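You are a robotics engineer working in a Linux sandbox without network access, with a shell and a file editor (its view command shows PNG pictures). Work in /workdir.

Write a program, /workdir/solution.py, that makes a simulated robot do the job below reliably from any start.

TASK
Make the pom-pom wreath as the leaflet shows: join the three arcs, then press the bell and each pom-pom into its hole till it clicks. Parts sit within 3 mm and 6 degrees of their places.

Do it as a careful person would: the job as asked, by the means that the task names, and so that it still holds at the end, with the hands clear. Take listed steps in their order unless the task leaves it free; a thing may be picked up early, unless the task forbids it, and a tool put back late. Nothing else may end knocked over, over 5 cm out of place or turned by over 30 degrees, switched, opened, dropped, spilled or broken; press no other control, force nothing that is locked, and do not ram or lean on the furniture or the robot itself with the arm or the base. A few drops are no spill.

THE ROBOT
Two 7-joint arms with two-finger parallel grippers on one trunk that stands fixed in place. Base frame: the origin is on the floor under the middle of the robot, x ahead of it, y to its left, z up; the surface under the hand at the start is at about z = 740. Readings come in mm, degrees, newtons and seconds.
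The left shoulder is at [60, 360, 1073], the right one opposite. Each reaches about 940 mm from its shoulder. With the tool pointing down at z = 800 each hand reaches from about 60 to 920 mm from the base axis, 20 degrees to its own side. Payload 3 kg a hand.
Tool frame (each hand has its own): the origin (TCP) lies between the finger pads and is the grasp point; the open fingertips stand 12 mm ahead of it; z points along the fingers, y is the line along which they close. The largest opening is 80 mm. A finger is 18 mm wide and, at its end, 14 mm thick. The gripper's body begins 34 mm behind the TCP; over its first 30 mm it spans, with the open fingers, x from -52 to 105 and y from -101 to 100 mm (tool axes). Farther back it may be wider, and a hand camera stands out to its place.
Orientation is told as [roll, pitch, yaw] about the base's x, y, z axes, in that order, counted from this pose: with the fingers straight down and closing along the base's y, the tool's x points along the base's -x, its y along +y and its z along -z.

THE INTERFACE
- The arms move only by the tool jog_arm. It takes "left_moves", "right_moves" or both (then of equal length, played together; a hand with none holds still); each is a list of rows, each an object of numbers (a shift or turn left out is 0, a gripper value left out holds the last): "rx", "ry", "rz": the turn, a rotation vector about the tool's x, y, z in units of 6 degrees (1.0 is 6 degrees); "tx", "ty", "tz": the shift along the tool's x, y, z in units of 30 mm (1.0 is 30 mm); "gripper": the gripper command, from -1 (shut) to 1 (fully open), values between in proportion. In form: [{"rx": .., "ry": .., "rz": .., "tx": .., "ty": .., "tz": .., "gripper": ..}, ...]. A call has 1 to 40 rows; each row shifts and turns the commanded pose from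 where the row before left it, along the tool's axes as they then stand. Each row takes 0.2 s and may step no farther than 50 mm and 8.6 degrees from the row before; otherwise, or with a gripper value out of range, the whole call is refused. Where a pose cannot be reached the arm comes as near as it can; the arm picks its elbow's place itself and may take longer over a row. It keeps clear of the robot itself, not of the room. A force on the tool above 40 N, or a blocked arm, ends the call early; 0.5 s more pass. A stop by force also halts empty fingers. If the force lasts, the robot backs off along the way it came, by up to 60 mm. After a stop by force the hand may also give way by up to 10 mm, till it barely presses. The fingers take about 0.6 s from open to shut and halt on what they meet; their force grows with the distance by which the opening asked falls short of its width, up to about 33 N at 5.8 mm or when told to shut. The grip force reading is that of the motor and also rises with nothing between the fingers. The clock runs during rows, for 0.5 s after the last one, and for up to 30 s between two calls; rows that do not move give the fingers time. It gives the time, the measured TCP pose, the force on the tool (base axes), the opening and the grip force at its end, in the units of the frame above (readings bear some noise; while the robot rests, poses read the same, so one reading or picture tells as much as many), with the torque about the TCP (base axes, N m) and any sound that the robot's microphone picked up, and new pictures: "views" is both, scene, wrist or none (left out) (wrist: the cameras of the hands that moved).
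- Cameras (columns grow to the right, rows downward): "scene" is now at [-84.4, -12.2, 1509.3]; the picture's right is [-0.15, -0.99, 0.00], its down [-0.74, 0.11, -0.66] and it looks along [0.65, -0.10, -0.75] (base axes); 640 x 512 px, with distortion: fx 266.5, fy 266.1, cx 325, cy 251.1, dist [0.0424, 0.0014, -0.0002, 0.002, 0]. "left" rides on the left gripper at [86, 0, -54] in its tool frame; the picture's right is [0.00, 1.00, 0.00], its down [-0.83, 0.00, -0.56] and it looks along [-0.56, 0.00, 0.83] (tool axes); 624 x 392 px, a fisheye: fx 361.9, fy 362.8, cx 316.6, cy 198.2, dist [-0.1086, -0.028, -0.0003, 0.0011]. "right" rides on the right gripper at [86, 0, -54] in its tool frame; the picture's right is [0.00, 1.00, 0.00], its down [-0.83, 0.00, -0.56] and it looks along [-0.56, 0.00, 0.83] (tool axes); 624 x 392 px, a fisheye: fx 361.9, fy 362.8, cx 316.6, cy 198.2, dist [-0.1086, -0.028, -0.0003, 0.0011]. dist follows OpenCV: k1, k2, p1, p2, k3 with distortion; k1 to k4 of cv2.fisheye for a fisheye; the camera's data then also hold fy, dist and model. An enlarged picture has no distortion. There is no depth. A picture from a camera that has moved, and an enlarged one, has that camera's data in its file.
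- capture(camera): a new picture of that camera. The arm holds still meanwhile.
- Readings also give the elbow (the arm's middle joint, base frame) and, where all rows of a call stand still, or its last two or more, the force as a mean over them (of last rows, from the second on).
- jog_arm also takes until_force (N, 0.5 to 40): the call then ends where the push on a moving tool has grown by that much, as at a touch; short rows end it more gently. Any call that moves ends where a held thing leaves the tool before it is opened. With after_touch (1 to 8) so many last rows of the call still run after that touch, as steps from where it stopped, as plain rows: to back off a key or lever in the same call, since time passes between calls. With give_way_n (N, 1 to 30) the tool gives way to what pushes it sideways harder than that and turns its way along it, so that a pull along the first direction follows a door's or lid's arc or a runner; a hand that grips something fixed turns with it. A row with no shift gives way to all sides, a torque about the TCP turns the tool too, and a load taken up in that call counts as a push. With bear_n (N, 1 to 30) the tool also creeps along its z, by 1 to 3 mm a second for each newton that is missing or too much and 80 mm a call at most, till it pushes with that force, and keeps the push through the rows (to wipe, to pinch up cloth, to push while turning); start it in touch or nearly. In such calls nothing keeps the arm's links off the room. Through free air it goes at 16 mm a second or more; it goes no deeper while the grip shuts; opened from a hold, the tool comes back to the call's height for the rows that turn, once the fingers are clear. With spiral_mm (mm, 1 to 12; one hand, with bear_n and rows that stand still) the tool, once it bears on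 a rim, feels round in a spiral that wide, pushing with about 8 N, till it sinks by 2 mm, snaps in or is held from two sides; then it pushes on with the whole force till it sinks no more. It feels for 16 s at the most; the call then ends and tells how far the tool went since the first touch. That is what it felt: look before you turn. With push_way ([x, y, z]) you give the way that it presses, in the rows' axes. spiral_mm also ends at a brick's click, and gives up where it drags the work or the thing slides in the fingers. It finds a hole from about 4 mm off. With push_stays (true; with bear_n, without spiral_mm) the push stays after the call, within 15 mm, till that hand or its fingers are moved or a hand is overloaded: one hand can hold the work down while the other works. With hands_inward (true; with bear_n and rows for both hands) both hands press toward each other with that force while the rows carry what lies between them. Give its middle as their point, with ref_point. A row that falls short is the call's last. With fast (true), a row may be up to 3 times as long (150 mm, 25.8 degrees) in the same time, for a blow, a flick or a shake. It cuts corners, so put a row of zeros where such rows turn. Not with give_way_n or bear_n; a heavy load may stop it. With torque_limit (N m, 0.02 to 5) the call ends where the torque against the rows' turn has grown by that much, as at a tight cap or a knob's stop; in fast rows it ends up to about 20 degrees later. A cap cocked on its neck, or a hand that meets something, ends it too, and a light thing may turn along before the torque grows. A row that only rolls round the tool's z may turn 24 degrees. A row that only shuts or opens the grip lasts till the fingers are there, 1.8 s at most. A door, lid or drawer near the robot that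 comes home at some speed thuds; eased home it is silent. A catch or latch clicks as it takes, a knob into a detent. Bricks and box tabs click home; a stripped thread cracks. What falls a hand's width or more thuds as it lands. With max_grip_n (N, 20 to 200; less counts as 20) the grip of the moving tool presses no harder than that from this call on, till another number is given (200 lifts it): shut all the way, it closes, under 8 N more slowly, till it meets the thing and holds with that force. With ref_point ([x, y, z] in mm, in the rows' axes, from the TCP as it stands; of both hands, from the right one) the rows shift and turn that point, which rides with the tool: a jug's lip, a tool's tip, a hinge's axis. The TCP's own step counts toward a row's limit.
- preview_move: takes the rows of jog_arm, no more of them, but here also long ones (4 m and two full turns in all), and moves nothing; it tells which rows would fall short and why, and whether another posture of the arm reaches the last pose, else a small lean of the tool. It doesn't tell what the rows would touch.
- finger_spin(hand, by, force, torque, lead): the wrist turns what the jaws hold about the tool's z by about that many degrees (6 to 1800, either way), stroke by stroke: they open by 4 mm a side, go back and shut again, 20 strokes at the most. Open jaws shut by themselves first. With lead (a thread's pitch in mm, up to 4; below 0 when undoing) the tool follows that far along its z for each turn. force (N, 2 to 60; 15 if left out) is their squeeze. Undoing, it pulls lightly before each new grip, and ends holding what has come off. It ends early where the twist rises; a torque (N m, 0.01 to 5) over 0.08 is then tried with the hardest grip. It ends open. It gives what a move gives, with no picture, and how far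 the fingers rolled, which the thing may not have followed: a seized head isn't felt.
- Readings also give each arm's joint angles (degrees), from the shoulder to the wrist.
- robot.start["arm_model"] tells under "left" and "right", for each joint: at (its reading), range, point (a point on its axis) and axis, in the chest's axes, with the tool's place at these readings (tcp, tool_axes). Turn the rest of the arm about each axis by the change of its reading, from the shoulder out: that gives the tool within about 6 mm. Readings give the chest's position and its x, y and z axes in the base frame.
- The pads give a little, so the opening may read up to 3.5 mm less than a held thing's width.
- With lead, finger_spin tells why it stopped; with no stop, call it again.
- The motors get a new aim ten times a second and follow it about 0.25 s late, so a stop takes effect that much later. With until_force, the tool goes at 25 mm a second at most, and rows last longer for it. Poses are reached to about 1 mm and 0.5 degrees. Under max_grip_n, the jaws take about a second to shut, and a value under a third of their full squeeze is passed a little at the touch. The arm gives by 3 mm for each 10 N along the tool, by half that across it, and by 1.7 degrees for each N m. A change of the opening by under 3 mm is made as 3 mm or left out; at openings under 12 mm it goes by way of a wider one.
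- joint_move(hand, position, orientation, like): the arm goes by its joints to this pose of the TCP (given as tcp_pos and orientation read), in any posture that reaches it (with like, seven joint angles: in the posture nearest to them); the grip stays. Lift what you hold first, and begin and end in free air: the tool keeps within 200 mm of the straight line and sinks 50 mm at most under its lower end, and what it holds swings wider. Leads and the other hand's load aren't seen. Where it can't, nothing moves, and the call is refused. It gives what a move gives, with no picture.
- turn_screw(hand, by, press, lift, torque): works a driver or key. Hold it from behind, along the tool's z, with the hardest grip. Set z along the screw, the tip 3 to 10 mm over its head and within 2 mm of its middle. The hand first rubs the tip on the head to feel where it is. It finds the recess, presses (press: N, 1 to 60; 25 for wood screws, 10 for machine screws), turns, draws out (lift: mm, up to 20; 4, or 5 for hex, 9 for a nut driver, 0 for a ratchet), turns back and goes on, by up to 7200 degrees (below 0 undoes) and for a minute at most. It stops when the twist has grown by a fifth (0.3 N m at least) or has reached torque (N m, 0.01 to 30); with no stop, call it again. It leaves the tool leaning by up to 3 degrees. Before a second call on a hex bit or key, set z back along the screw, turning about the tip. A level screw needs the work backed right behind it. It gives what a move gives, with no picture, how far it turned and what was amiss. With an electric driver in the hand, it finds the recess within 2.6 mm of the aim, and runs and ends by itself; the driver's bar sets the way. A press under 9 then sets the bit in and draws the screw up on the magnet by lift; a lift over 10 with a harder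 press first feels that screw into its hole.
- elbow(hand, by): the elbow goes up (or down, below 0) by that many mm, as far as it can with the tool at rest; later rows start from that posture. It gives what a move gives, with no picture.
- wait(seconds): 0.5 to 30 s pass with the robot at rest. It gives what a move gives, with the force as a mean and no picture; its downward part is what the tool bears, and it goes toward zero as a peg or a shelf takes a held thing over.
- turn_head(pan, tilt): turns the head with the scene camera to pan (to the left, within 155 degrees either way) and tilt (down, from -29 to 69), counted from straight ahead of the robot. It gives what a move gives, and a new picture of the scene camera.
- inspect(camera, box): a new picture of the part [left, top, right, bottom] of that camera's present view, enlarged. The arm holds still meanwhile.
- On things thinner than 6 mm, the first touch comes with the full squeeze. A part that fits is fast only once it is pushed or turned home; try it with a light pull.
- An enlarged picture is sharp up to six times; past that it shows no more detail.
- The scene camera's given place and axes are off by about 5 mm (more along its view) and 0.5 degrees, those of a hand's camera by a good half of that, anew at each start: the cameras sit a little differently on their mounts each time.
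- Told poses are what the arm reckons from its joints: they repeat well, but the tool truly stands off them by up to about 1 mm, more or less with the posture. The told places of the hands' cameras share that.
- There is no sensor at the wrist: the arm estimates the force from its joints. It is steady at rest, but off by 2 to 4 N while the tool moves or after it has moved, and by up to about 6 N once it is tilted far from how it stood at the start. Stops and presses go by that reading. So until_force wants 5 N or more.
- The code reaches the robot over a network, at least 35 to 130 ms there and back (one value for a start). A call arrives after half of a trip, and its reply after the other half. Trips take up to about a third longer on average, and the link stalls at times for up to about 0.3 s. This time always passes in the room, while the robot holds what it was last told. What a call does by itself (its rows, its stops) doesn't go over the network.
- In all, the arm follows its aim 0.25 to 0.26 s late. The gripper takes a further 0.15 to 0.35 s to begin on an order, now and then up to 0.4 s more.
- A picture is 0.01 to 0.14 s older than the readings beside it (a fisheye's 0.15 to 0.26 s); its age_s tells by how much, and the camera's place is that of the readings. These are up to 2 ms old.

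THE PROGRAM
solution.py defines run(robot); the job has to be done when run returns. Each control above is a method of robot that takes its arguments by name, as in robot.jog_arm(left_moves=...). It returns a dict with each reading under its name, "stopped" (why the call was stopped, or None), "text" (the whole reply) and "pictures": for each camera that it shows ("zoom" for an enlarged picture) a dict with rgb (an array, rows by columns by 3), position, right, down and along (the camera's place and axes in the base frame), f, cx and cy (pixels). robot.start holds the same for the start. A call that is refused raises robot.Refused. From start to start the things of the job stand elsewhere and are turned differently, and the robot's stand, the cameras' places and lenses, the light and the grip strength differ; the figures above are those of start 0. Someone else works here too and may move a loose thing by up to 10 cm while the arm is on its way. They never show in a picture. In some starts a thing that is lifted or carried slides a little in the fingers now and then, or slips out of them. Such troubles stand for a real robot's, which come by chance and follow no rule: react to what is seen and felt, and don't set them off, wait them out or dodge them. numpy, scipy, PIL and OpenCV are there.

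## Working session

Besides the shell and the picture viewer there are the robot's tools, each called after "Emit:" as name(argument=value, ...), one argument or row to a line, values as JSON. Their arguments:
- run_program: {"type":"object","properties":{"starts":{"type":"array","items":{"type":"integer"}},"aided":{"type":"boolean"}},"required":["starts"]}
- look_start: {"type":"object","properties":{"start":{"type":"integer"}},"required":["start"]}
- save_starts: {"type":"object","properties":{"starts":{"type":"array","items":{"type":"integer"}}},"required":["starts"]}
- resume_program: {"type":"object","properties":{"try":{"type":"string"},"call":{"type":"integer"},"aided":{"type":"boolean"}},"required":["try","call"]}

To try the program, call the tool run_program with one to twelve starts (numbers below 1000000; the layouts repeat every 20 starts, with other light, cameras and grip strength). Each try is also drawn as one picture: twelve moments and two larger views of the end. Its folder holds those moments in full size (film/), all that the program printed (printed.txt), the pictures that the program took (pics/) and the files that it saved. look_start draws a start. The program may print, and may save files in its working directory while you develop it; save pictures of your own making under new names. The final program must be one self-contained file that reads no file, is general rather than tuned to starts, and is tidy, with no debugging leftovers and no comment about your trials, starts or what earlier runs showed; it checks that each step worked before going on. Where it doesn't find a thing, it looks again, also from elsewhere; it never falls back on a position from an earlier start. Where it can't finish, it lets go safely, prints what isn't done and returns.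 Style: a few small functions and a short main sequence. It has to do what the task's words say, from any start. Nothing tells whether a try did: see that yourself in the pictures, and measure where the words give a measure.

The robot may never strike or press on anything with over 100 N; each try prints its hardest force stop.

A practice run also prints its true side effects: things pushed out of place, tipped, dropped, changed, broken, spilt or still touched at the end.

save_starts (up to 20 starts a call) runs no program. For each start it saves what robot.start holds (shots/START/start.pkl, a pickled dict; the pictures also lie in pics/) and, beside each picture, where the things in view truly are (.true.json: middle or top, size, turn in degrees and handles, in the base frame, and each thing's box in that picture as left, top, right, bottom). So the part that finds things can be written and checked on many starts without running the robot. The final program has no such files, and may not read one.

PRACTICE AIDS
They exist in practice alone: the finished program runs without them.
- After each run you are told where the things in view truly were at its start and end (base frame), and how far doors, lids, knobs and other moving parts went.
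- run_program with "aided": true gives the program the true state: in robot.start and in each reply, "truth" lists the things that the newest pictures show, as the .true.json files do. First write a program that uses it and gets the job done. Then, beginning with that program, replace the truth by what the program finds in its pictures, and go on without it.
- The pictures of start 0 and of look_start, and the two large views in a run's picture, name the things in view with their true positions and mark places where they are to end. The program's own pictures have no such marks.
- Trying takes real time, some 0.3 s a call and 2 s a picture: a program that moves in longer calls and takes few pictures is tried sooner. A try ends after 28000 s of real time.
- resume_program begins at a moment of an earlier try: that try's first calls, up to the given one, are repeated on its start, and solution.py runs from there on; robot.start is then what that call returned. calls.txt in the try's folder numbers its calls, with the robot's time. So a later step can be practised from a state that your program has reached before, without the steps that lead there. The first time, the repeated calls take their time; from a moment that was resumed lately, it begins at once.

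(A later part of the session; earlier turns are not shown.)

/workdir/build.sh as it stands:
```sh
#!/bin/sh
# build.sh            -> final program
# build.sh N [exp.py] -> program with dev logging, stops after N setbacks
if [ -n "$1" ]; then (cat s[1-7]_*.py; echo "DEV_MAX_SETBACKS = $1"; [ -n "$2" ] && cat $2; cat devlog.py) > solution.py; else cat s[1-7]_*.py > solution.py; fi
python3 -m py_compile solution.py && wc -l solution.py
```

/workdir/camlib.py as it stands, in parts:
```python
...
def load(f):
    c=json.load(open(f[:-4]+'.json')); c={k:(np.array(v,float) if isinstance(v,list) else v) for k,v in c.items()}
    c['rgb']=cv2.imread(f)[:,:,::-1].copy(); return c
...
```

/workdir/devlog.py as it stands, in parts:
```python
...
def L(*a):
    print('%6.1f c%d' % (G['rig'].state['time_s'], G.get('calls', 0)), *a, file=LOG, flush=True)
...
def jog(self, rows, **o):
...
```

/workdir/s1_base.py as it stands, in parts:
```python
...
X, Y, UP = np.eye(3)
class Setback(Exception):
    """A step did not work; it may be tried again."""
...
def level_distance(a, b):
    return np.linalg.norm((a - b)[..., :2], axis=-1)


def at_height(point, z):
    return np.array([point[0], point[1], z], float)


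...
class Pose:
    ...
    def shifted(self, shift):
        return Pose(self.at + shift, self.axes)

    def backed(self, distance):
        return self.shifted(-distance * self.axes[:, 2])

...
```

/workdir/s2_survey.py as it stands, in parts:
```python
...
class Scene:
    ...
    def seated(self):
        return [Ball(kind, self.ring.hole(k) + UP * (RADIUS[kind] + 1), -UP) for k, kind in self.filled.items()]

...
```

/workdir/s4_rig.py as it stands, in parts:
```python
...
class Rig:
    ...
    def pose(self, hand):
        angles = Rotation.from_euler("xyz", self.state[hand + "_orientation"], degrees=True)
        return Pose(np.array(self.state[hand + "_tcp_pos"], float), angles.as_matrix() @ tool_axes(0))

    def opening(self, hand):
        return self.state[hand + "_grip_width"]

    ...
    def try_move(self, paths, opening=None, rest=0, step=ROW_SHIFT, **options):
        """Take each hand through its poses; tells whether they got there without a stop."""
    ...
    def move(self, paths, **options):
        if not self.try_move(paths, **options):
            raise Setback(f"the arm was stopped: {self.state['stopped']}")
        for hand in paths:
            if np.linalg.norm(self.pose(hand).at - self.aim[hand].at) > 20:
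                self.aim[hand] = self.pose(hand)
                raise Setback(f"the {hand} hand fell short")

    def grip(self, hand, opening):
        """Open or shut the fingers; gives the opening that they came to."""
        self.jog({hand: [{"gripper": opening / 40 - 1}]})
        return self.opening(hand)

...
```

Emit:
run_program(
  starts=[116,60,61,62,63,65,66,67],
  aided=true,
)

```text
start 116: the program ran to its end; ended at 719 s after 269 calls; force stops 0; side effects: none; picture: runs/047_start116/film.png
truly, at the start (base frame, mm): hanger arc middle [734.0, -61.0, 746.0], turned -77.0 degrees; wreath arc middle [628.0, 68.0, 746.0], turned 0.0 degrees; wreath arc middle [634.0, -226.0, 746.0], turned -178.0 degrees; big white pom-pom middle [658.0, 33.0, 757.0], turned 143.0 degrees; wreath bell middle [740.0, -298.0, 754.0], turned 85.0 degrees; big white pom-pom middle [625.0, -95.0, 757.0], turned 14.0 degrees; big green pom-pom middle [512.0, -414.0, 760.0], turned 25.0 degrees; big white pom-pom middle [506.0, -234.0, 760.0], turned -55.0 degrees; big red pom-pom middle [669.0, 303.0, 763.0], turned 25.0 degrees; big white pom-pom middle [712.0, 332.0, 760.0], turned 179.0 degrees; big green pom-pom middle [529.0, -61.0, 760.0], turned 76.0 degrees; big white pom-pom middle [591.0, -285.0, 760.0], turned -98.0 degrees; big red pom-pom middle [585.0, -499.0, 760.0], turned 39.0 degrees; big white pom-pom middle [697.0, -463.0, 760.0], turned 5.0 degrees; big green pom-pom middle [594.0, 20.0, 760.0], turned 77.0 degrees; pom-pom block middle [714.0, 187.0, 751.0], turned -91.0 degrees
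truly, at the end (base frame, mm): hanger arc middle [431.0, 158.0, 746.0], turned -1.0 degrees; wreath arc middle [369.0, 46.0, 746.0], turned 119.0 degrees; wreath arc middle [489.0, 44.0, 746.0], turned -121.0 degrees; big white pom-pom middle [554.0, 262.0, 760.0], turned 26.0 degrees; wreath bell middle [740.0, -298.0, 754.0], turned 85.0 degrees; big white pom-pom middle [619.0, -97.0, 757.0], turned 13.0 degrees; big green pom-pom middle [512.0, -414.0, 760.0], turned 25.0 degrees; big white pom-pom middle [506.0, -234.0, 760.0], turned -55.0 degrees; big red pom-pom middle [669.0, 303.0, 763.0], turned 25.0 degrees; big white pom-pom middle [712.0, 332.0, 760.0], turned 179.0 degrees; big green pom-pom middle [455.0, -136.0, 757.0], turned 4.0 degrees; big white pom-pom middle [533.0, -144.0, 760.0], turned -69.0 degrees; big red pom-pom middle [585.0, -499.0, 760.0], turned 39.0 degrees; big white pom-pom middle [697.0, -463.0, 760.0], turned 5.0 degrees; big green pom-pom middle [567.0, 353.0, 760.0], turned -152.0 degrees; mitten arm middle [435.0, 570.0, 784.0], turned -90.0 degrees
Setback: the right hand fell short.
Setback: the arm was stopped: stopped in row 5 (right hand): the held thing left the tool; the commanded pose is now the measured one.
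Setback: dropped.
Setback: the arm was stopped: stopped in row 5 (left hand): the held thing left the tool; the commanded pose is now the measured one.
Setback: the arm was stopped: stopped in row 6 (left hand): the held thing left the tool; the commanded pose is now the measured one.
Setback: dropped.
Setback: the fingers shut to 0 mm, not to 44.
SystemError: too many setbacks: RING DONE
time 719.3 misses 0

start 60: the program ran to its end; ended at 641 s after 258 calls; force stops 0; side effects: none; picture: runs/047_start60/film.png
truly, at the start (base frame, mm): hanger arc middle [728.0, -17.0, 746.0], turned -73.0 degrees; wreath arc middle [468.0, -3.0, 746.0], turned 3.0 degrees; wreath arc middle [648.0, -185.0, 746.0], turned -179.0 degrees; big white pom-pom middle [539.0, 131.0, 760.0], turned -111.0 degrees; wreath bell middle [669.0, -192.0, 770.0], turned 21.0 degrees; big white pom-pom middle [743.0, 109.0, 760.0], turned 103.0 degrees; big green pom-pom middle [809.0, -313.0, 760.0], turned -179.0 degrees; big white pom-pom middle [767.0, -227.0, 760.0], turned -42.0 degrees; big red pom-pom middle [815.0, 50.0, 757.0], turned -101.0 degrees; big white pom-pom middle [887.0, 324.0, 757.0], turned 143.0 degrees; big green pom-pom middle [665.0, -14.0, 760.0], turned -37.0 degrees; big white pom-pom middle [566.0, -433.0, 760.0], turned -121.0 degrees; big red pom-pom middle [682.0, -241.0, 757.0], turned 106.0 degrees; big white pom-pom middle [798.0, -401.0, 760.0], turned -160.0 degrees; big green pom-pom middle [634.0, -80.0, 760.0], turned -160.0 degrees; pom-pom block middle [656.0, -329.0, 751.0], turned -91.0 degrees
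truly, at the end (base frame, mm): hanger arc middle [428.0, 58.0, 746.0], turned 0.0 degrees; wreath arc middle [369.0, -55.0, 746.0], turned 120.0 degrees; wreath arc middle [489.0, -55.0, 746.0], turned -120.0 degrees; big white pom-pom middle [539.0, 131.0, 760.0], turned -111.0 degrees; wreath bell middle [491.0, -306.0, 757.0], turned -94.0 degrees; big white pom-pom middle [743.0, 109.0, 760.0], turned 103.0 degrees; big white pom-pom middle [767.0, -227.0, 760.0], turned -42.0 degrees; big red pom-pom middle [815.0, 50.0, 757.0], turned -101.0 degrees; big white pom-pom middle [887.0, 324.0, 757.0], turned 143.0 degrees; big green pom-pom middle [668.0, -10.0, 760.0], turned 53.0 degrees; big white pom-pom middle [566.0, -433.0, 760.0], turned -121.0 degrees; big red pom-pom middle [509.0, -222.0, 757.0], turned 63.0 degrees; big green pom-pom middle [661.0, -51.0, 757.0], turned -154.0 degrees; mitten arm middle [435.0, 620.0, 784.0], turned -90.0 degrees; tall fir tree middle [540.0, 620.0, 798.0], turned -90.0 degrees; earmuff band middle [486.0, 655.0, 783.0], turned -90.0 degrees
Setback: dropped.
Setback: dropped.
Setback: an arc lay on top of something.
Setback: dropped.
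Setback: dropped.
Setback: an arc lay on top of something.
SystemError: too many setbacks: RING DONE
time 641.2 misses 0

start 61: the program ran to its end; ended at 736 s after 282 calls; force stops 0; side effects: none; picture: runs/047_start61/film.png
truly, at the start (base frame, mm): hanger arc middle [676.0, -109.0, 746.0], turned -75.0 degrees; wreath arc middle [531.0, 29.0, 746.0], turned 21.0 degrees; wreath arc middle [600.0, -281.0, 746.0], turned 175.0 degrees; big white pom-pom middle [620.0, 111.0, 760.0], turned 162.0 degrees; wreath bell middle [628.0, -533.0, 758.0], turned 123.0 degrees; big white pom-pom middle [425.0, -45.0, 760.0], turned 72.0 degrees; big green pom-pom middle [538.0, -556.0, 760.0], turned -151.0 degrees; big white pom-pom middle [436.0, -292.0, 760.0], turned -159.0 degrees; big red pom-pom middle [749.0, -45.0, 757.0], turned 64.0 degrees; big white pom-pom middle [626.0, -33.0, 772.0], turned 103.0 degrees; big green pom-pom middle [350.0, 96.0, 757.0], turned 76.0 degrees; big white pom-pom middle [752.0, -479.0, 760.0], turned -17.0 degrees; big red pom-pom middle [721.0, -402.0, 760.0], turned 13.0 degrees; big white pom-pom middle [649.0, -296.0, 772.0], turned 21.0 degrees; big green pom-pom middle [556.0, -145.0, 760.0], turned -118.0 degrees; pom-pom block middle [513.0, 174.0, 751.0], turned -71.0 degrees
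truly, at the end (base frame, mm): hanger arc middle [410.0, -159.0, 746.0], turned 179.0 degrees; wreath arc middle [473.0, -47.0, 746.0], turned -61.0 degrees; wreath arc middle [352.0, -45.0, 746.0], turned 59.0 degrees; big white pom-pom middle [626.0, 123.0, 760.0], turned -87.0 degrees; wreath bell middle [628.0, -533.0, 758.0], turned 123.0 degrees; big white pom-pom middle [533.0, 316.0, 760.0], turned -148.0 degrees; big green pom-pom middle [538.0, -556.0, 760.0], turned -151.0 degrees; big white pom-pom middle [436.0, -292.0, 760.0], turned -159.0 degrees; big red pom-pom middle [749.0, -45.0, 757.0], turned 64.0 degrees; big white pom-pom middle [596.0, -212.0, 760.0], turned -147.0 degrees; big green pom-pom middle [350.0, 96.0, 757.0], turned 76.0 degrees; big white pom-pom middle [752.0, -479.0, 760.0], turned -17.0 degrees; big red pom-pom middle [721.0, -402.0, 760.0], turned 13.0 degrees; big white pom-pom middle [463.0, -524.0, 757.0], turned -16.0 degrees; big green pom-pom middle [619.0, -139.0, 760.0], turned 152.0 degrees; pom-pom block middle [513.0, 174.0, 751.0], turned -71.0 degrees
Setback: the arm was stopped: stopped in row 8 (right hand): the force on the tool changed by as much as was asked; the commanded pose now lies on the row's line, as far along as the tool got.
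Setback: dropped.
Setback: an arc lay on top of something.
Setback: dropped.
Setback: an arc lay on top of something.
Setback: dropped.
Setback: dropped.
SystemError: too many setbacks: RING DONE
time 736.4 misses 0

start 62: the program ran to its end; ended at 727 s after 287 calls; force stops 0; side effects: none; picture: runs/047_start62/film.png
truly, at the start (base frame, mm): hanger arc middle [671.0, -9.0, 746.0], turned 1.0 degrees; wreath arc middle [599.0, 152.0, 746.0], turned -4.0 degrees; wreath arc middle [584.0, -126.0, 746.0], turned -178.0 degrees; big white pom-pom middle [370.0, 274.0, 757.0], turned -161.0 degrees; wreath bell middle [725.0, -345.0, 758.0], turned 148.0 degrees; big white pom-pom middle [519.0, -17.0, 757.0], turned 108.0 degrees; big green pom-pom middle [563.0, -384.0, 760.0], turned 165.0 degrees; big white pom-pom middle [668.0, -185.0, 761.0], turned 140.0 degrees; big red pom-pom middle [722.0, 189.0, 760.0], turned 34.0 degrees; big white pom-pom middle [621.0, 174.0, 772.0], turned -3.0 degrees; big green pom-pom middle [573.0, 57.0, 757.0], turned 14.0 degrees; big white pom-pom middle [733.0, -280.0, 760.0], turned 36.0 degrees; big red pom-pom middle [453.0, -157.0, 760.0], turned 171.0 degrees; big white pom-pom middle [598.0, -183.0, 757.0], turned 115.0 degrees; big green pom-pom middle [546.0, 425.0, 760.0], turned -23.0 degrees; pom-pom block middle [492.0, 299.0, 751.0], turned -95.0 degrees
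truly, at the end (base frame, mm): hanger arc middle [478.0, 39.0, 746.0], turned -60.0 degrees; wreath arc middle [350.0, 34.0, 746.0], turned 60.0 degrees; wreath arc middle [411.0, -70.0, 746.0], turned -179.0 degrees; big white pom-pom middle [370.0, 274.0, 757.0], turned -161.0 degrees; wreath bell middle [725.0, -345.0, 758.0], turned 148.0 degrees; big white pom-pom middle [427.0, -239.0, 760.0], turned 120.0 degrees; big green pom-pom middle [563.0, -384.0, 760.0], turned 165.0 degrees; big white pom-pom middle [668.0, -185.0, 761.0], turned 140.0 degrees; big red pom-pom middle [722.0, 189.0, 760.0], turned 34.0 degrees; big white pom-pom middle [735.0, 473.0, 760.0], turned 45.0 degrees; big green pom-pom middle [468.0, -377.0, 760.0], turned 33.0 degrees; big white pom-pom middle [733.0, -280.0, 760.0], turned 36.0 degrees; big red pom-pom middle [453.0, -157.0, 760.0], turned 171.0 degrees; big white pom-pom middle [423.0, -505.0, 757.0], turned 6.0 degrees; big green pom-pom middle [546.0, 425.0, 760.0], turned -23.0 degrees; pom-pom block middle [492.0, 299.0, 751.0], turned -95.0 degrees
Setback: dropped.
Setback: an arc lay on top of something.
Setback: dropped.
Setback: an arc lay on top of something.
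Setback: dropped.
Setback: dropped.
Setback: an arc lay on top of something.
SystemError: too many setbacks: RING DONE
time 727.4 misses 0

start 63: the program ran to its end; ended at 965 s after 413 calls; force stops 0; side effects: none; picture: runs/047_start63/film.png
truly, at the start (base frame, mm): hanger arc middle [672.0, -16.0, 746.0], turned -50.0 degrees; wreath arc middle [413.0, -30.0, 746.0], turned -19.0 degrees; wreath arc middle [584.0, -226.0, 746.0], turned -178.0 degrees; big white pom-pom middle [465.0, 94.0, 760.0], turned -149.0 degrees; wreath bell middle [709.0, -316.0, 763.0], turned 31.0 degrees; big white pom-pom middle [595.0, -109.0, 760.0], turned -125.0 degrees; big green pom-pom middle [706.0, -274.0, 760.0], turned -80.0 degrees; big white pom-pom middle [745.0, -238.0, 760.0], turned -159.0 degrees; big red pom-pom middle [730.0, 275.0, 760.0], turned -7.0 degrees; big white pom-pom middle [766.0, 184.0, 760.0], turned -100.0 degrees; big green pom-pom middle [561.0, 360.0, 760.0], turned -81.0 degrees; big white pom-pom middle [721.0, -426.0, 760.0], turned 10.0 degrees; big red pom-pom middle [439.0, -306.0, 760.0], turned -123.0 degrees; big white pom-pom middle [560.0, -259.0, 772.0], turned -28.0 degrees; big green pom-pom middle [375.0, -136.0, 757.0], turned 70.0 degrees; pom-pom block middle [579.0, 224.0, 751.0], turned -85.0 degrees
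truly, at the end (base frame, mm): hanger arc middle [579.0, -40.0, 746.0], turned -120.0 degrees; wreath arc middle [511.0, 69.0, 746.0], turned 0.0 degrees; wreath arc middle [451.0, -35.0, 746.0], turned 120.0 degrees; big white pom-pom middle [294.0, -93.0, 760.0], turned 60.0 degrees; wreath bell middle [709.0, -316.0, 763.0], turned 31.0 degrees; big white pom-pom middle [460.0, -216.0, 759.0], turned -2.0 degrees; big green pom-pom middle [706.0, -274.0, 760.0], turned -80.0 degrees; big white pom-pom middle [745.0, -238.0, 760.0], turned -159.0 degrees; big red pom-pom middle [579.0, 458.0, 760.0], turned 138.0 degrees; big white pom-pom middle [703.0, 196.0, 760.0], turned -9.0 degrees; big green pom-pom middle [561.0, 360.0, 760.0], turned -81.0 degrees; big white pom-pom middle [721.0, -426.0, 760.0], turned 10.0 degrees; big red pom-pom middle [621.0, -251.0, 760.0], turned -3.0 degrees; big white pom-pom middle [537.0, -249.0, 760.0], turned -2.0 degrees; big green pom-pom middle [375.0, -136.0, 757.0], turned 70.0 degrees; pom-pom block middle [579.0, 224.0, 751.0], turned -85.0 degrees
Setback: dropped.
Setback: an arc lay on top of something.
Setback: the fingers shut to 0 mm, not to 44.
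Setback: dropped.
Setback: dropped.
Setback: dropped.
Setback: an arc lay on top of something.
SystemError: too many setbacks: RING DONE
time 965.4 misses 0

start 65: the program ran to its end; ended at 891 s after 325 calls; force stops 0; side effects: none; picture: runs/047_start65/film.png
truly, at the start (base frame, mm): hanger arc middle [666.0, -111.0, 746.0], turned -74.0 degrees; wreath arc middle [553.0, 12.0, 746.0], turned 3.0 degrees; wreath arc middle [571.0, -285.0, 746.0], turned -173.0 degrees; big white pom-pom middle [761.0, 78.0, 757.0], turned 123.0 degrees; wreath bell middle [703.0, -426.0, 760.0], turned -22.0 degrees; big white pom-pom middle [551.0, -76.0, 757.0], turned 44.0 degrees; big green pom-pom middle [740.0, -480.0, 760.0], turned -11.0 degrees; big white pom-pom middle [446.0, -365.0, 760.0], turned -142.0 degrees; big red pom-pom middle [541.0, 261.0, 760.0], turned 157.0 degrees; big white pom-pom middle [666.0, 257.0, 760.0], turned 28.0 degrees; big green pom-pom middle [469.0, 66.0, 760.0], turned -168.0 degrees; big white pom-pom middle [632.0, -569.0, 757.0], turned 37.0 degrees; big red pom-pom middle [544.0, -551.0, 760.0], turned -144.0 degrees; big white pom-pom middle [744.0, -323.0, 760.0], turned -42.0 degrees; big green pom-pom middle [750.0, 31.0, 760.0], turned -141.0 degrees; pom-pom block middle [579.0, 156.0, 751.0], turned -89.0 degrees
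truly, at the end (base frame, mm): hanger arc middle [478.0, -38.0, 746.0], turned -59.0 degrees; wreath arc middle [350.0, -45.0, 746.0], turned 61.0 degrees; wreath arc middle [412.0, -148.0, 746.0], turned -179.0 degrees; big white pom-pom middle [761.0, 78.0, 757.0], turned 123.0 degrees; big white pom-pom middle [422.0, 140.0, 760.0], turned 30.0 degrees; big white pom-pom middle [446.0, -365.0, 760.0], turned -142.0 degrees; big red pom-pom middle [541.0, 261.0, 760.0], turned 157.0 degrees; big white pom-pom middle [666.0, 257.0, 760.0], turned 28.0 degrees; big green pom-pom middle [461.0, 95.0, 759.0], turned 89.0 degrees; big white pom-pom middle [632.0, -569.0, 757.0], turned 37.0 degrees; big red pom-pom middle [544.0, -551.0, 760.0], turned -144.0 degrees; big white pom-pom middle [744.0, -323.0, 760.0], turned -42.0 degrees; big green pom-pom middle [750.0, 31.0, 760.0], turned -141.0 degrees; tall fir tree middle [490.0, 520.0, 798.0], turned -90.0 degrees; mitten arm middle [385.0, 520.0, 784.0], turned -90.0 degrees; earmuff band middle [436.0, 555.0, 783.0], turned -90.0 degrees
Setback: dropped.
Setback: an arc lay on top of something.
Setback: dropped.
Setback: an arc lay on top of something.
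Setback: dropped.
Setback: an arc is not where it was seen.
Setback: the arm was stopped: stopped in row 8 (right hand): the force on the tool changed by as much as was asked; the commanded pose now lies on the row's line, as far along as the tool got.
Setback: dropped.
Setback: an arc lay on top of something.
SystemError: too many setbacks: RING DONE
time 890.9 misses 0

start 66: the program ran to its end; ended at 943 s after 372 calls; force stops 0; side effects: none; picture: runs/047_start66/film.png
truly, at the start (base frame, mm): hanger arc middle [637.0, -77.0, 746.0], turned -164.0 degrees; wreath arc middle [622.0, 76.0, 746.0], turned 0.0 degrees; wreath arc middle [584.0, -226.0, 746.0], turned -178.0 degrees; big white pom-pom middle [442.0, 277.0, 760.0], turned 136.0 degrees; wreath bell middle [663.0, -292.0, 754.0], turned 44.0 degrees; big white pom-pom middle [746.0, 115.0, 760.0], turned -77.0 degrees; big green pom-pom middle [460.0, -241.0, 760.0], turned -134.0 degrees; big white pom-pom middle [467.0, -361.0, 760.0], turned 176.0 degrees; big red pom-pom middle [523.0, 318.0, 760.0], turned -171.0 degrees; big white pom-pom middle [759.0, 240.0, 760.0], turned 144.0 degrees; big green pom-pom middle [680.0, 53.0, 772.0], turned 109.0 degrees; big white pom-pom middle [657.0, -484.0, 760.0], turned -173.0 degrees; big red pom-pom middle [738.0, -271.0, 760.0], turned 107.0 degrees; big white pom-pom middle [734.0, -459.0, 760.0], turned 156.0 degrees; big green pom-pom middle [469.0, -101.0, 760.0], turned 27.0 degrees; pom-pom block middle [595.0, 210.0, 751.0], turned -90.0 degrees
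truly, at the end (base frame, mm): hanger arc middle [478.0, -78.0, 746.0], turned -121.0 degrees; wreath arc middle [412.0, 32.0, 746.0], turned -1.0 degrees; wreath arc middle [350.0, -71.0, 746.0], turned 119.0 degrees; big white pom-pom middle [435.0, 183.0, 760.0], turned -171.0 degrees; wreath bell middle [663.0, -292.0, 754.0], turned 44.0 degrees; big white pom-pom middle [580.0, 439.0, 760.0], turned -109.0 degrees; big green pom-pom middle [460.0, -241.0, 760.0], turned -134.0 degrees; big white pom-pom middle [467.0, -361.0, 760.0], turned 176.0 degrees; big red pom-pom middle [523.0, 318.0, 760.0], turned -171.0 degrees; big white pom-pom middle [759.0, 240.0, 760.0], turned 144.0 degrees; big green pom-pom middle [619.0, 348.0, 760.0], turned -7.0 degrees; big white pom-pom middle [657.0, -484.0, 760.0], turned -173.0 degrees; big red pom-pom middle [738.0, -271.0, 760.0], turned 107.0 degrees; big white pom-pom middle [734.0, -459.0, 760.0], turned 156.0 degrees; big green pom-pom middle [475.0, -494.0, 760.0], turned 1.0 degrees; turned post middle [583.0, -577.0, 825.0], turned -90.0 degrees
Setback: the green pom-pom is not where it was seen.
Setback: dropped.
Setback: the arm was stopped: stopped in row 4 (left hand): the force on the tool changed by as much as was asked; the commanded pose now lies on the row's line, as far along as the tool got.
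Setback: an arc lay on top of something.
Setback: dropped.
Setback: an arc lay on top of something.
Setback: dropped.
Setback: dropped.
Setback: an arc lay on top of something.
SystemError: too many setbacks: RING DONE
time 943.3 misses 0

start 67: the program ran to its end; ended at 913 s after 345 calls; force stops 0; side effects: none; picture: runs/047_start67/film.png
truly, at the start (base frame, mm): hanger arc middle [692.0, 148.0, 746.0], turned -74.0 degrees; wreath arc middle [511.0, 142.0, 746.0], turned 74.0 degrees; wreath arc middle [583.0, -27.0, 746.0], turned -179.0 degrees; big white pom-pom middle [645.0, 338.0, 760.0], turned 44.0 degrees; wreath bell middle [741.0, -239.0, 758.0], turned 141.0 degrees; big white pom-pom middle [739.0, 173.0, 757.0], turned 29.0 degrees; big green pom-pom middle [566.0, -278.0, 760.0], turned 61.0 degrees; big white pom-pom middle [605.0, -78.0, 764.0], turned -88.0 degrees; big red pom-pom middle [590.0, 507.0, 760.0], turned -30.0 degrees; big white pom-pom middle [694.0, 258.0, 760.0], turned 154.0 degrees; big green pom-pom middle [619.0, 193.0, 763.0], turned -23.0 degrees; big white pom-pom middle [444.0, -196.0, 760.0], turned -4.0 degrees; big red pom-pom middle [485.0, -283.0, 760.0], turned 161.0 degrees; big white pom-pom middle [744.0, -81.0, 760.0], turned 94.0 degrees; big green pom-pom middle [457.0, 467.0, 760.0], turned -5.0 degrees; turned post middle [583.0, -377.0, 825.0], turned -90.0 degrees
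truly, at the end (base frame, mm): hanger arc middle [343.0, 64.0, 746.0], turned 58.0 degrees; wreath arc middle [406.0, -47.0, 746.0], turned 177.0 degrees; wreath arc middle [471.0, 54.0, 746.0], turned -63.0 degrees; big white pom-pom middle [645.0, 338.0, 760.0], turned 44.0 degrees; wreath bell middle [741.0, -239.0, 758.0], turned 141.0 degrees; big white pom-pom middle [474.0, 318.0, 757.0], turned -162.0 degrees; big green pom-pom middle [566.0, -278.0, 760.0], turned 61.0 degrees; big white pom-pom middle [421.0, -528.0, 760.0], turned -16.0 degrees; big red pom-pom middle [590.0, 507.0, 760.0], turned -30.0 degrees; big white pom-pom middle [694.0, 258.0, 760.0], turned 154.0 degrees; big green pom-pom middle [565.0, 61.0, 757.0], turned -173.0 degrees; big white pom-pom middle [444.0, -196.0, 760.0], turned -4.0 degrees; big red pom-pom middle [485.0, -283.0, 760.0], turned 161.0 degrees; big white pom-pom middle [744.0, -81.0, 760.0], turned 94.0 degrees; big green pom-pom middle [457.0, 467.0, 760.0], turned -5.0 degrees; turned post middle [583.0, -377.0, 825.0], turned -90.0 degrees
Setback: the arm was stopped: stopped in row 16 (left hand): the held thing left the tool; the commanded pose is now the measured one.
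Setback: the arm was stopped: stopped in row 5 (left hand): the held thing left the tool; the commanded pose is now the measured one.
Setback: an arc lay on top of something.
Setback: dropped.
Setback: an arc lay on top of something.
Setback: dropped.
Setback: an arc lay on top of something.
Setback: the arm was stopped: stopped in row 5 (left hand): the held thing left the tool; the commanded pose is now the measured one.
Setback: dropped.
Setback: an arc lay on top of something.
SystemError: too many setbacks: RING DONE
time 912.8 misses 0
```

```bash
cd /workdir; for s in 116 63 65 66 61; do echo == $s; grep -B7 -A6 -E "SETBACK (the fingers shut|an arc is not|the right hand fell|the arm was stopped.*force on)" runs/047_start$s/log.txt | grep -v "truth \[[0-9]" | cut -c1-230; done
```

```text
== 116
  27.2 c13 carry_arc
  27.2 c13  aside white [662.1  31.2 761. ] el -37 True
  53.6 c15   observe white True [662.3  31.4 761.1] moved [0.2 0.2 0.1] peg 156 el -33 turned 5 True 491
  60.6 c19   grasped left [662.4  31.3 768.2] [ -0.1  -0.1 -20. ] err [ 0.1 -0.1  0.1] w 38.4 cost -1
  78.6 c27   fit look_at_arc 1 [0 1 2] moved [-0.4  0.6  0.3] [0.  0.  1.1]
  88.3 c32    jog grasp right [700.3 132.1 859.9]  F [-1.7, 0.1, -1.3] w 43.4 ['right hand out of reach, approached as far as the arm can: row 10 (row 10: the arm is stretched; short by 24.0 mm and 8.0 degrees)']
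  88.3 c32 SETBACK the right hand fell short ['lay_hanger', 'carry_arc', 'grasp']
  88.3 c32 stand_clear
  97.0 c35    jog stand_clear right [ 384.9 -517.5  754.3]  F [-0.6, -1.6, -0.1] w 43.4 ['touch']
 131.4 c52   arcs [] truth []
 131.4 c52 survey [([630.0, -158.0], 272, 1, False), ([626.0, -2.0], 92, 1, False), ([322.0, -458.0], 294, 1, True)] b734,-291 r670,307 r577,-503 g503,-417 g525,-68 g590,13 w500,-228 w555,255 w597,-286 w621,-88 w688,-462 w709,324
 131.4 c52 lay_hanger
 131.4 c52 site [430.  80. 752.] 90
--
 560.2 c213 stand_clear
 594.5 c228   arcs [] truth []
 594.5 c228 survey [([412.0, 26.0], 340, 1, False), ([428.0, 80.0], 90, 2, True)] b734,-292 r670,307 r577,-503 g452,-142 g503,-417 g568,346 w499,-228 w537,-141 w555,255 w614,-90 w689,-463 w709,324
 594.5 c228 join_arc
 621.9 c230   fit look_at_ring 2 [0 1 2 3 4 5 6 7] moved [-0.1 -0.2  0.2] [ 0.1 -0.1 -0.8]
 621.9 c230   GAP 0.39
 624.8 c232   fit look_at_arc 1 [0 1 2 3] moved [-0.  -1.   0.3] [-0.1  0.  -1.1]
 631.0 c236 SETBACK the fingers shut to 0 mm, not to 44 ['join_arc', 'join_arc', 'grasp']
 631.0 c236 stand_clear
 666.4 c252   arcs [] truth []
 666.4 c252 survey [([505.0, 17.0], 344, 1, False), ([428.0, 80.0], 90, 2, True)] b734,-292 r577,-503 r670,307 g452,-142 g504,-417 g568,346 w500,-229 w537,-142 w555,255 w615,-90 w709,323 w688,-463
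 666.4 c252 join_arc
 695.9 c254   fit look_at_ring 2 [0 1 2 3 4 5 6 7] moved [ 0.1 -0.1 -0. ] [ 0.1 -0.1 -0.8]
 695.9 c254   GAP 0.43
== 63
 213.0 c86 stand_clear
 245.7 c101   arcs [] truth []
 245.7 c101 survey [([390.0, -95.0], 72, 1, False), ([592.0, 431.0], 44, 1, True), ([582.0, -156.0], 272, 1, False)] b708,-315 r441,-300 r723,277 g367,-133 g566,363 g700,-277 w427,-208 w552,-254 w713,-426 w750,-234 w767,193 w287,-
 245.7 c101 lay_hanger
 245.7 c101 site [510. -20. 752.] 30
 245.7 c101 carry_arc
 267.5 c103   fit look_at_arc 1 [0 1 2 3] moved [-1.5 -0.3  0.5] [-0.   0.   0.5]
 273.4 c107 SETBACK the fingers shut to 0 mm, not to 44 ['lay_hanger', 'carry_arc', 'grasp']
 273.4 c107 stand_clear
 307.6 c123   arcs [] truth []
 307.6 c123 survey [([557.0, 341.0], 52, 1, True), ([390.0, -97.0], 72, 1, False), ([580.0, -158.0], 272, 1, False)] b708,-315 r442,-300 r723,278 g367,-134 g566,363 g700,-278 w427,-208 w552,-254 w713,-426 w750,-234 w767,192 w287,-
 307.6 c123 lay_hanger
 307.6 c123 site [490.   0. 752.] 30
 307.6 c123 carry_arc
== 65
 458.2 c173 carry_arc
 480.4 c175   fit look_at_arc 1 [0 1 2 3] moved [ 1.  -1.   0.4] [-0.  0.  2.]
 487.2 c179   grasped right [333.3 -34.4 754.3] [-0.3 -0.1 59.9] err [-0.2 -0.5  0.3] w 44.0 cost -9
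 509.9 c187   fit look_at_arc 1 [0 1 2 3] moved [0.7 1.2 0.5] [-0.1  0.   0.6]
 509.9 c187 join_arc
 518.9 c190   fit look_at_ring 1 [0 1 2 3] moved [ 0.5 -0.   0. ] [-0.  0. -0.]
 524.0 c192   fit look_at_arc 1 [0] moved [6.6 3.9 0.2] [ 0.  0. -0.]
 524.0 c192 SETBACK an arc is not where it was seen ['join_arc', 'join_arc', 'look_at_arc']
 524.0 c192 stand_clear
 559.7 c208   arcs [] truth []
 559.7 c208 survey [([562.0, -217.0], 278, 1, False), ([411.0, -79.0], 30, 1, True), ([322.0, -80.0], 290, 1, False)] b707,-424 r548,258 r549,-546? g469,95 g733,-479 g756,27 w426,134 w451,-360 w660,253 w739,-318 w633,-564 w756,80?
 559.7 c208 lay_hanger
 559.7 c208 site [411.4 -79.  752. ] 30.0
 559.7 c208 join_arc
--
 607.8 c222    jog lower_arc left [0.2 0.1 0.2] [-0.1 -0.   0.3] F [1.6, -0.5, 0.9] w 44.2 
 612.6 c226   fit look_at_ring 2 [0 1 2 3 4 5 6 7] moved [-0.1  0.9  0.3] [ 0.1 -0.2 -0.2]
 612.6 c226 join_arc
 620.5 c229   fit look_at_ring 2 [0 1 2 3 4 5 6 7] moved [-1.   0.3  0.8] [ 0.1  0.  -0.1]
 620.5 c229   GAP -0.54
 624.1 c231   fit look_at_arc 1 [0 1 2 3] moved [-1.5  1.5  0.3] [ 0.   0.1 -0.9]
 627.5 c233    jog grasp right [ 603.9 -292.8  763.9]  F [1.7, 2.9, 1.3] w 62.0 ['touch']
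 627.5 c233 SETBACK the arm was stopped: stopped in row 8 (right hand): the force on the tool changed by as much as was asked; the commanded pose now lies on the row's line, as far along as the tool got ['join_arc', 'join_arc', 'g
 627.5 c233 stand_clear
 664.0 c249   arcs [] truth []
 664.0 c249 survey [([482.0, -205.0], 280, 1, False), ([412.0, -79.0], 30, 2, True)] b707,-424 r548,258 r549,-546 g469,95 g733,-479 g755,27 w426,134 w451,-359 w633,-563 w660,253 w739,-318 w756,80?
 664.0 c249 join_arc
 693.5 c251   fit look_at_ring 2 [0 1 2 3 4 5 6 7] moved [-1.6  0.4  0.6] [0.1 0.1 0.5]
 693.5 c251   GAP -0.92
== 66
 181.6 c67 carry_arc
 181.6 c67  aside green [645.4  25.6 760.9] el 57 True
 203.4 c69   observe green True [645.2  25.9 760.1] moved [-0.2  0.3 -0.7] peg -59 el 51 turned 6 True 945
 209.7 c73   grasped left [645.  26. 761.] [  -0.1  -11.6 -100.2] err [-0.3 -0.1 -0.1] w 38.1 cost -5
 226.9 c79   fit look_at_arc 1 [0 1 2 3] moved [ 0.3 -0.8  0.3] [ 0.1 -0.  -0. ]
 229.7 c81    jog grasp left [725.3 106.  796.9]  F [0.8, 0.2, 2.3] w 62.2 ['touch']
 229.7 c81 SETBACK the arm was stopped: stopped in row 4 (left hand): the force on the tool changed by as much as was asked; the commanded pose now lies on the row's line, as far along as the tool got ['carry_arc', 'grasp']
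 229.7 c81 stand_clear
 263.4 c96   arcs [[766.0, 759.0, 758.0, 764.0]] truth [('h', [677.0, 113.0, 755.0], 15)]
 263.4 c96 survey [([655.0, 43.0], 71, 1, True), ([582.0, -158.0], 272, 1, False), ([622.0, 8.0], 90, 1, False)] b657,-290? r529,319 r740,-277 g464,-235 g618,341 g474,-486 w448,272 w475,-360 w663,-483 w739,-462 w765,235 w770,116
 263.4 c96 carry_arc
 263.4 c96  aside white [770.6 116.3 761.4] el -28 True
 286.5 c97   unwind right [-117.5, 62.8, 98.7] [-26.0, -7.6, 1.8] 
== 61
  69.8 c23 carry_arc
  69.8 c23  aside white [629.1 -39.7 771.5] el 4 True
  76.4 c26   observe white True [628.8 -39.2 772.6] moved [-0.3  0.6  1.1] peg 102 el -1 turned 5 True 180
  83.0 c30   grasped right [629.2 -39.  773.2] [ -0.1   0.  100.3] err [ 0.4  0.2 -0.4] w 38.8 cost -10
  92.7 c36   fit look_at_arc 1 [0 1 2] moved [-2.4  1.7 -0.3] [-0.  -0.   0.9]
  96.0 c38    jog grasp right [665.  -68.  764.6]  F [-0.2, 0.0, 0.7] w 61.9 ['touch']
  96.0 c38 SETBACK the arm was stopped: stopped in row 8 (right hand): the force on the tool changed by as much as was asked; the commanded pose now lies on the row's line, as far along as the tool got ['lay_hanger', 'carry_arc', 
  96.0 c38 stand_clear
 131.0 c53   arcs [] truth []
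 131.0 c53 survey [([547.0, -101.0], 16, 1, True), ([558.0, -36.0], 110, 1, False), ([607.0, -212.0], 266, 1, False)] b632,-537 r715,-402 r750,-38 g355,99 g560,-138 g544,-553 w443,-289 w538,309 w601,-216 w627,108 w747,-476? w643,-
 131.0 c53 lay_hanger
 131.0 c53 site [410. -80. 752.] 270
 131.0 c53 carry_arc
```

```bash
cd /workdir && cat > exp_balldrop.py <<'E'
def maybe_drop(rig, hand, mode):
    if 'rng' not in G:
        G['rng'] = np.random.default_rng(int(abs(rig.robot.start['right_tcp_pos'][0] * 10 + rig.robot.start['left_tcp_pos'][1] * 1000)))
        G['drops'] = {n: G['rng'].choice(['meet', 'meet', 'centre', 'hole', 'low', 'way', 'way2']) for n in (1, 3, 5, 7, 8, 9, 10, 11)}
    n = len(G['scene'].filled)
    if G['drops'].get(n) != mode: return
    del G['drops'][n]
    at = rig.pose(hand).at; rig.grip(hand, 60); rig.jog({hand: [{}] * 4})
    rig.try_move({hand: [rig.aim[hand].backed(35)]}); rig.grip(hand, 0)
    L('DROP', mode, at); G['dropped'] = at
    raise Setback('dropped ' + mode)
_fb0, _tr0, _ft0, _ins0, _ff0 = fit_ball, travel, find_tip, insert, fit_frame
def fit_ball(rig, scene, kind, k):
    G['scene'] = scene; return _fb0(rig, scene, kind, k)
def travel(rig, scene, hand, goal, opening=None):
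    where = G['in'][-1:]
    if where == ['hand_over'] and G.get('drops', {}).get(len(scene.filled)) == 'way':
        p = rig.aim[hand]; _tr0(rig, scene, hand, Pose(at_height(p.at + G['rng'].uniform(0.2, 0.8) * (goal.at - p.at), 900), p.axes)); maybe_drop(rig, hand, 'way')
    if where == ['fit_ball'] and rig.load[hand] is not None and rig.opening(hand) > 25: maybe_drop(rig, hand, 'way2')
    _tr0(rig, scene, hand, goal, opening)
    if where == ['hand_over']: maybe_drop(rig, hand, 'meet')
    if where == ['fit_ball'] and rig.load[hand] is not None and rig.opening(hand) > 25: maybe_drop(rig, hand, 'centre')
_fh0 = find_hole
def find_hole(rig, scene, hand, pose, k):
    _fh0(rig, scene, hand, pose, k); maybe_drop(rig, hand, 'hole')
    if G['drops'].get(len(scene.filled)) == 'low':
        rig.move({hand: [pose.shifted(12 * UP)]}, step=10); maybe_drop(rig, hand, 'low')
_sv0 = survey
def survey(rig, scene, sway):
    _sv0(rig, scene, sway)
    T = [x for x in rig.state.get('truth', []) if 'big' in x['name'] or 'wreath bell' in x['name']]
    L('  unmatched truth', [(x['name'][4:9], x['centre'], x['tilt']) for x in T if min([99] + [level_distance(b.at, np.array(x['centre'])) for b in scene.balls + scene.seated()]) > 14],
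      'loose', len(scene.balls), 'of', 12 - len(scene.filled), 'new', [(b.kind, b.at, b.peg_is_sure) for b in scene.balls if min([99] + [level_distance(b.at, o) for o in G.get('last', [])]) > 25 and 'dropped' in G])
    G['last'] = [b.at.copy() for b in scene.balls]
E
./build.sh 24 exp_balldrop.py
```

```text
1893 solution.py
```

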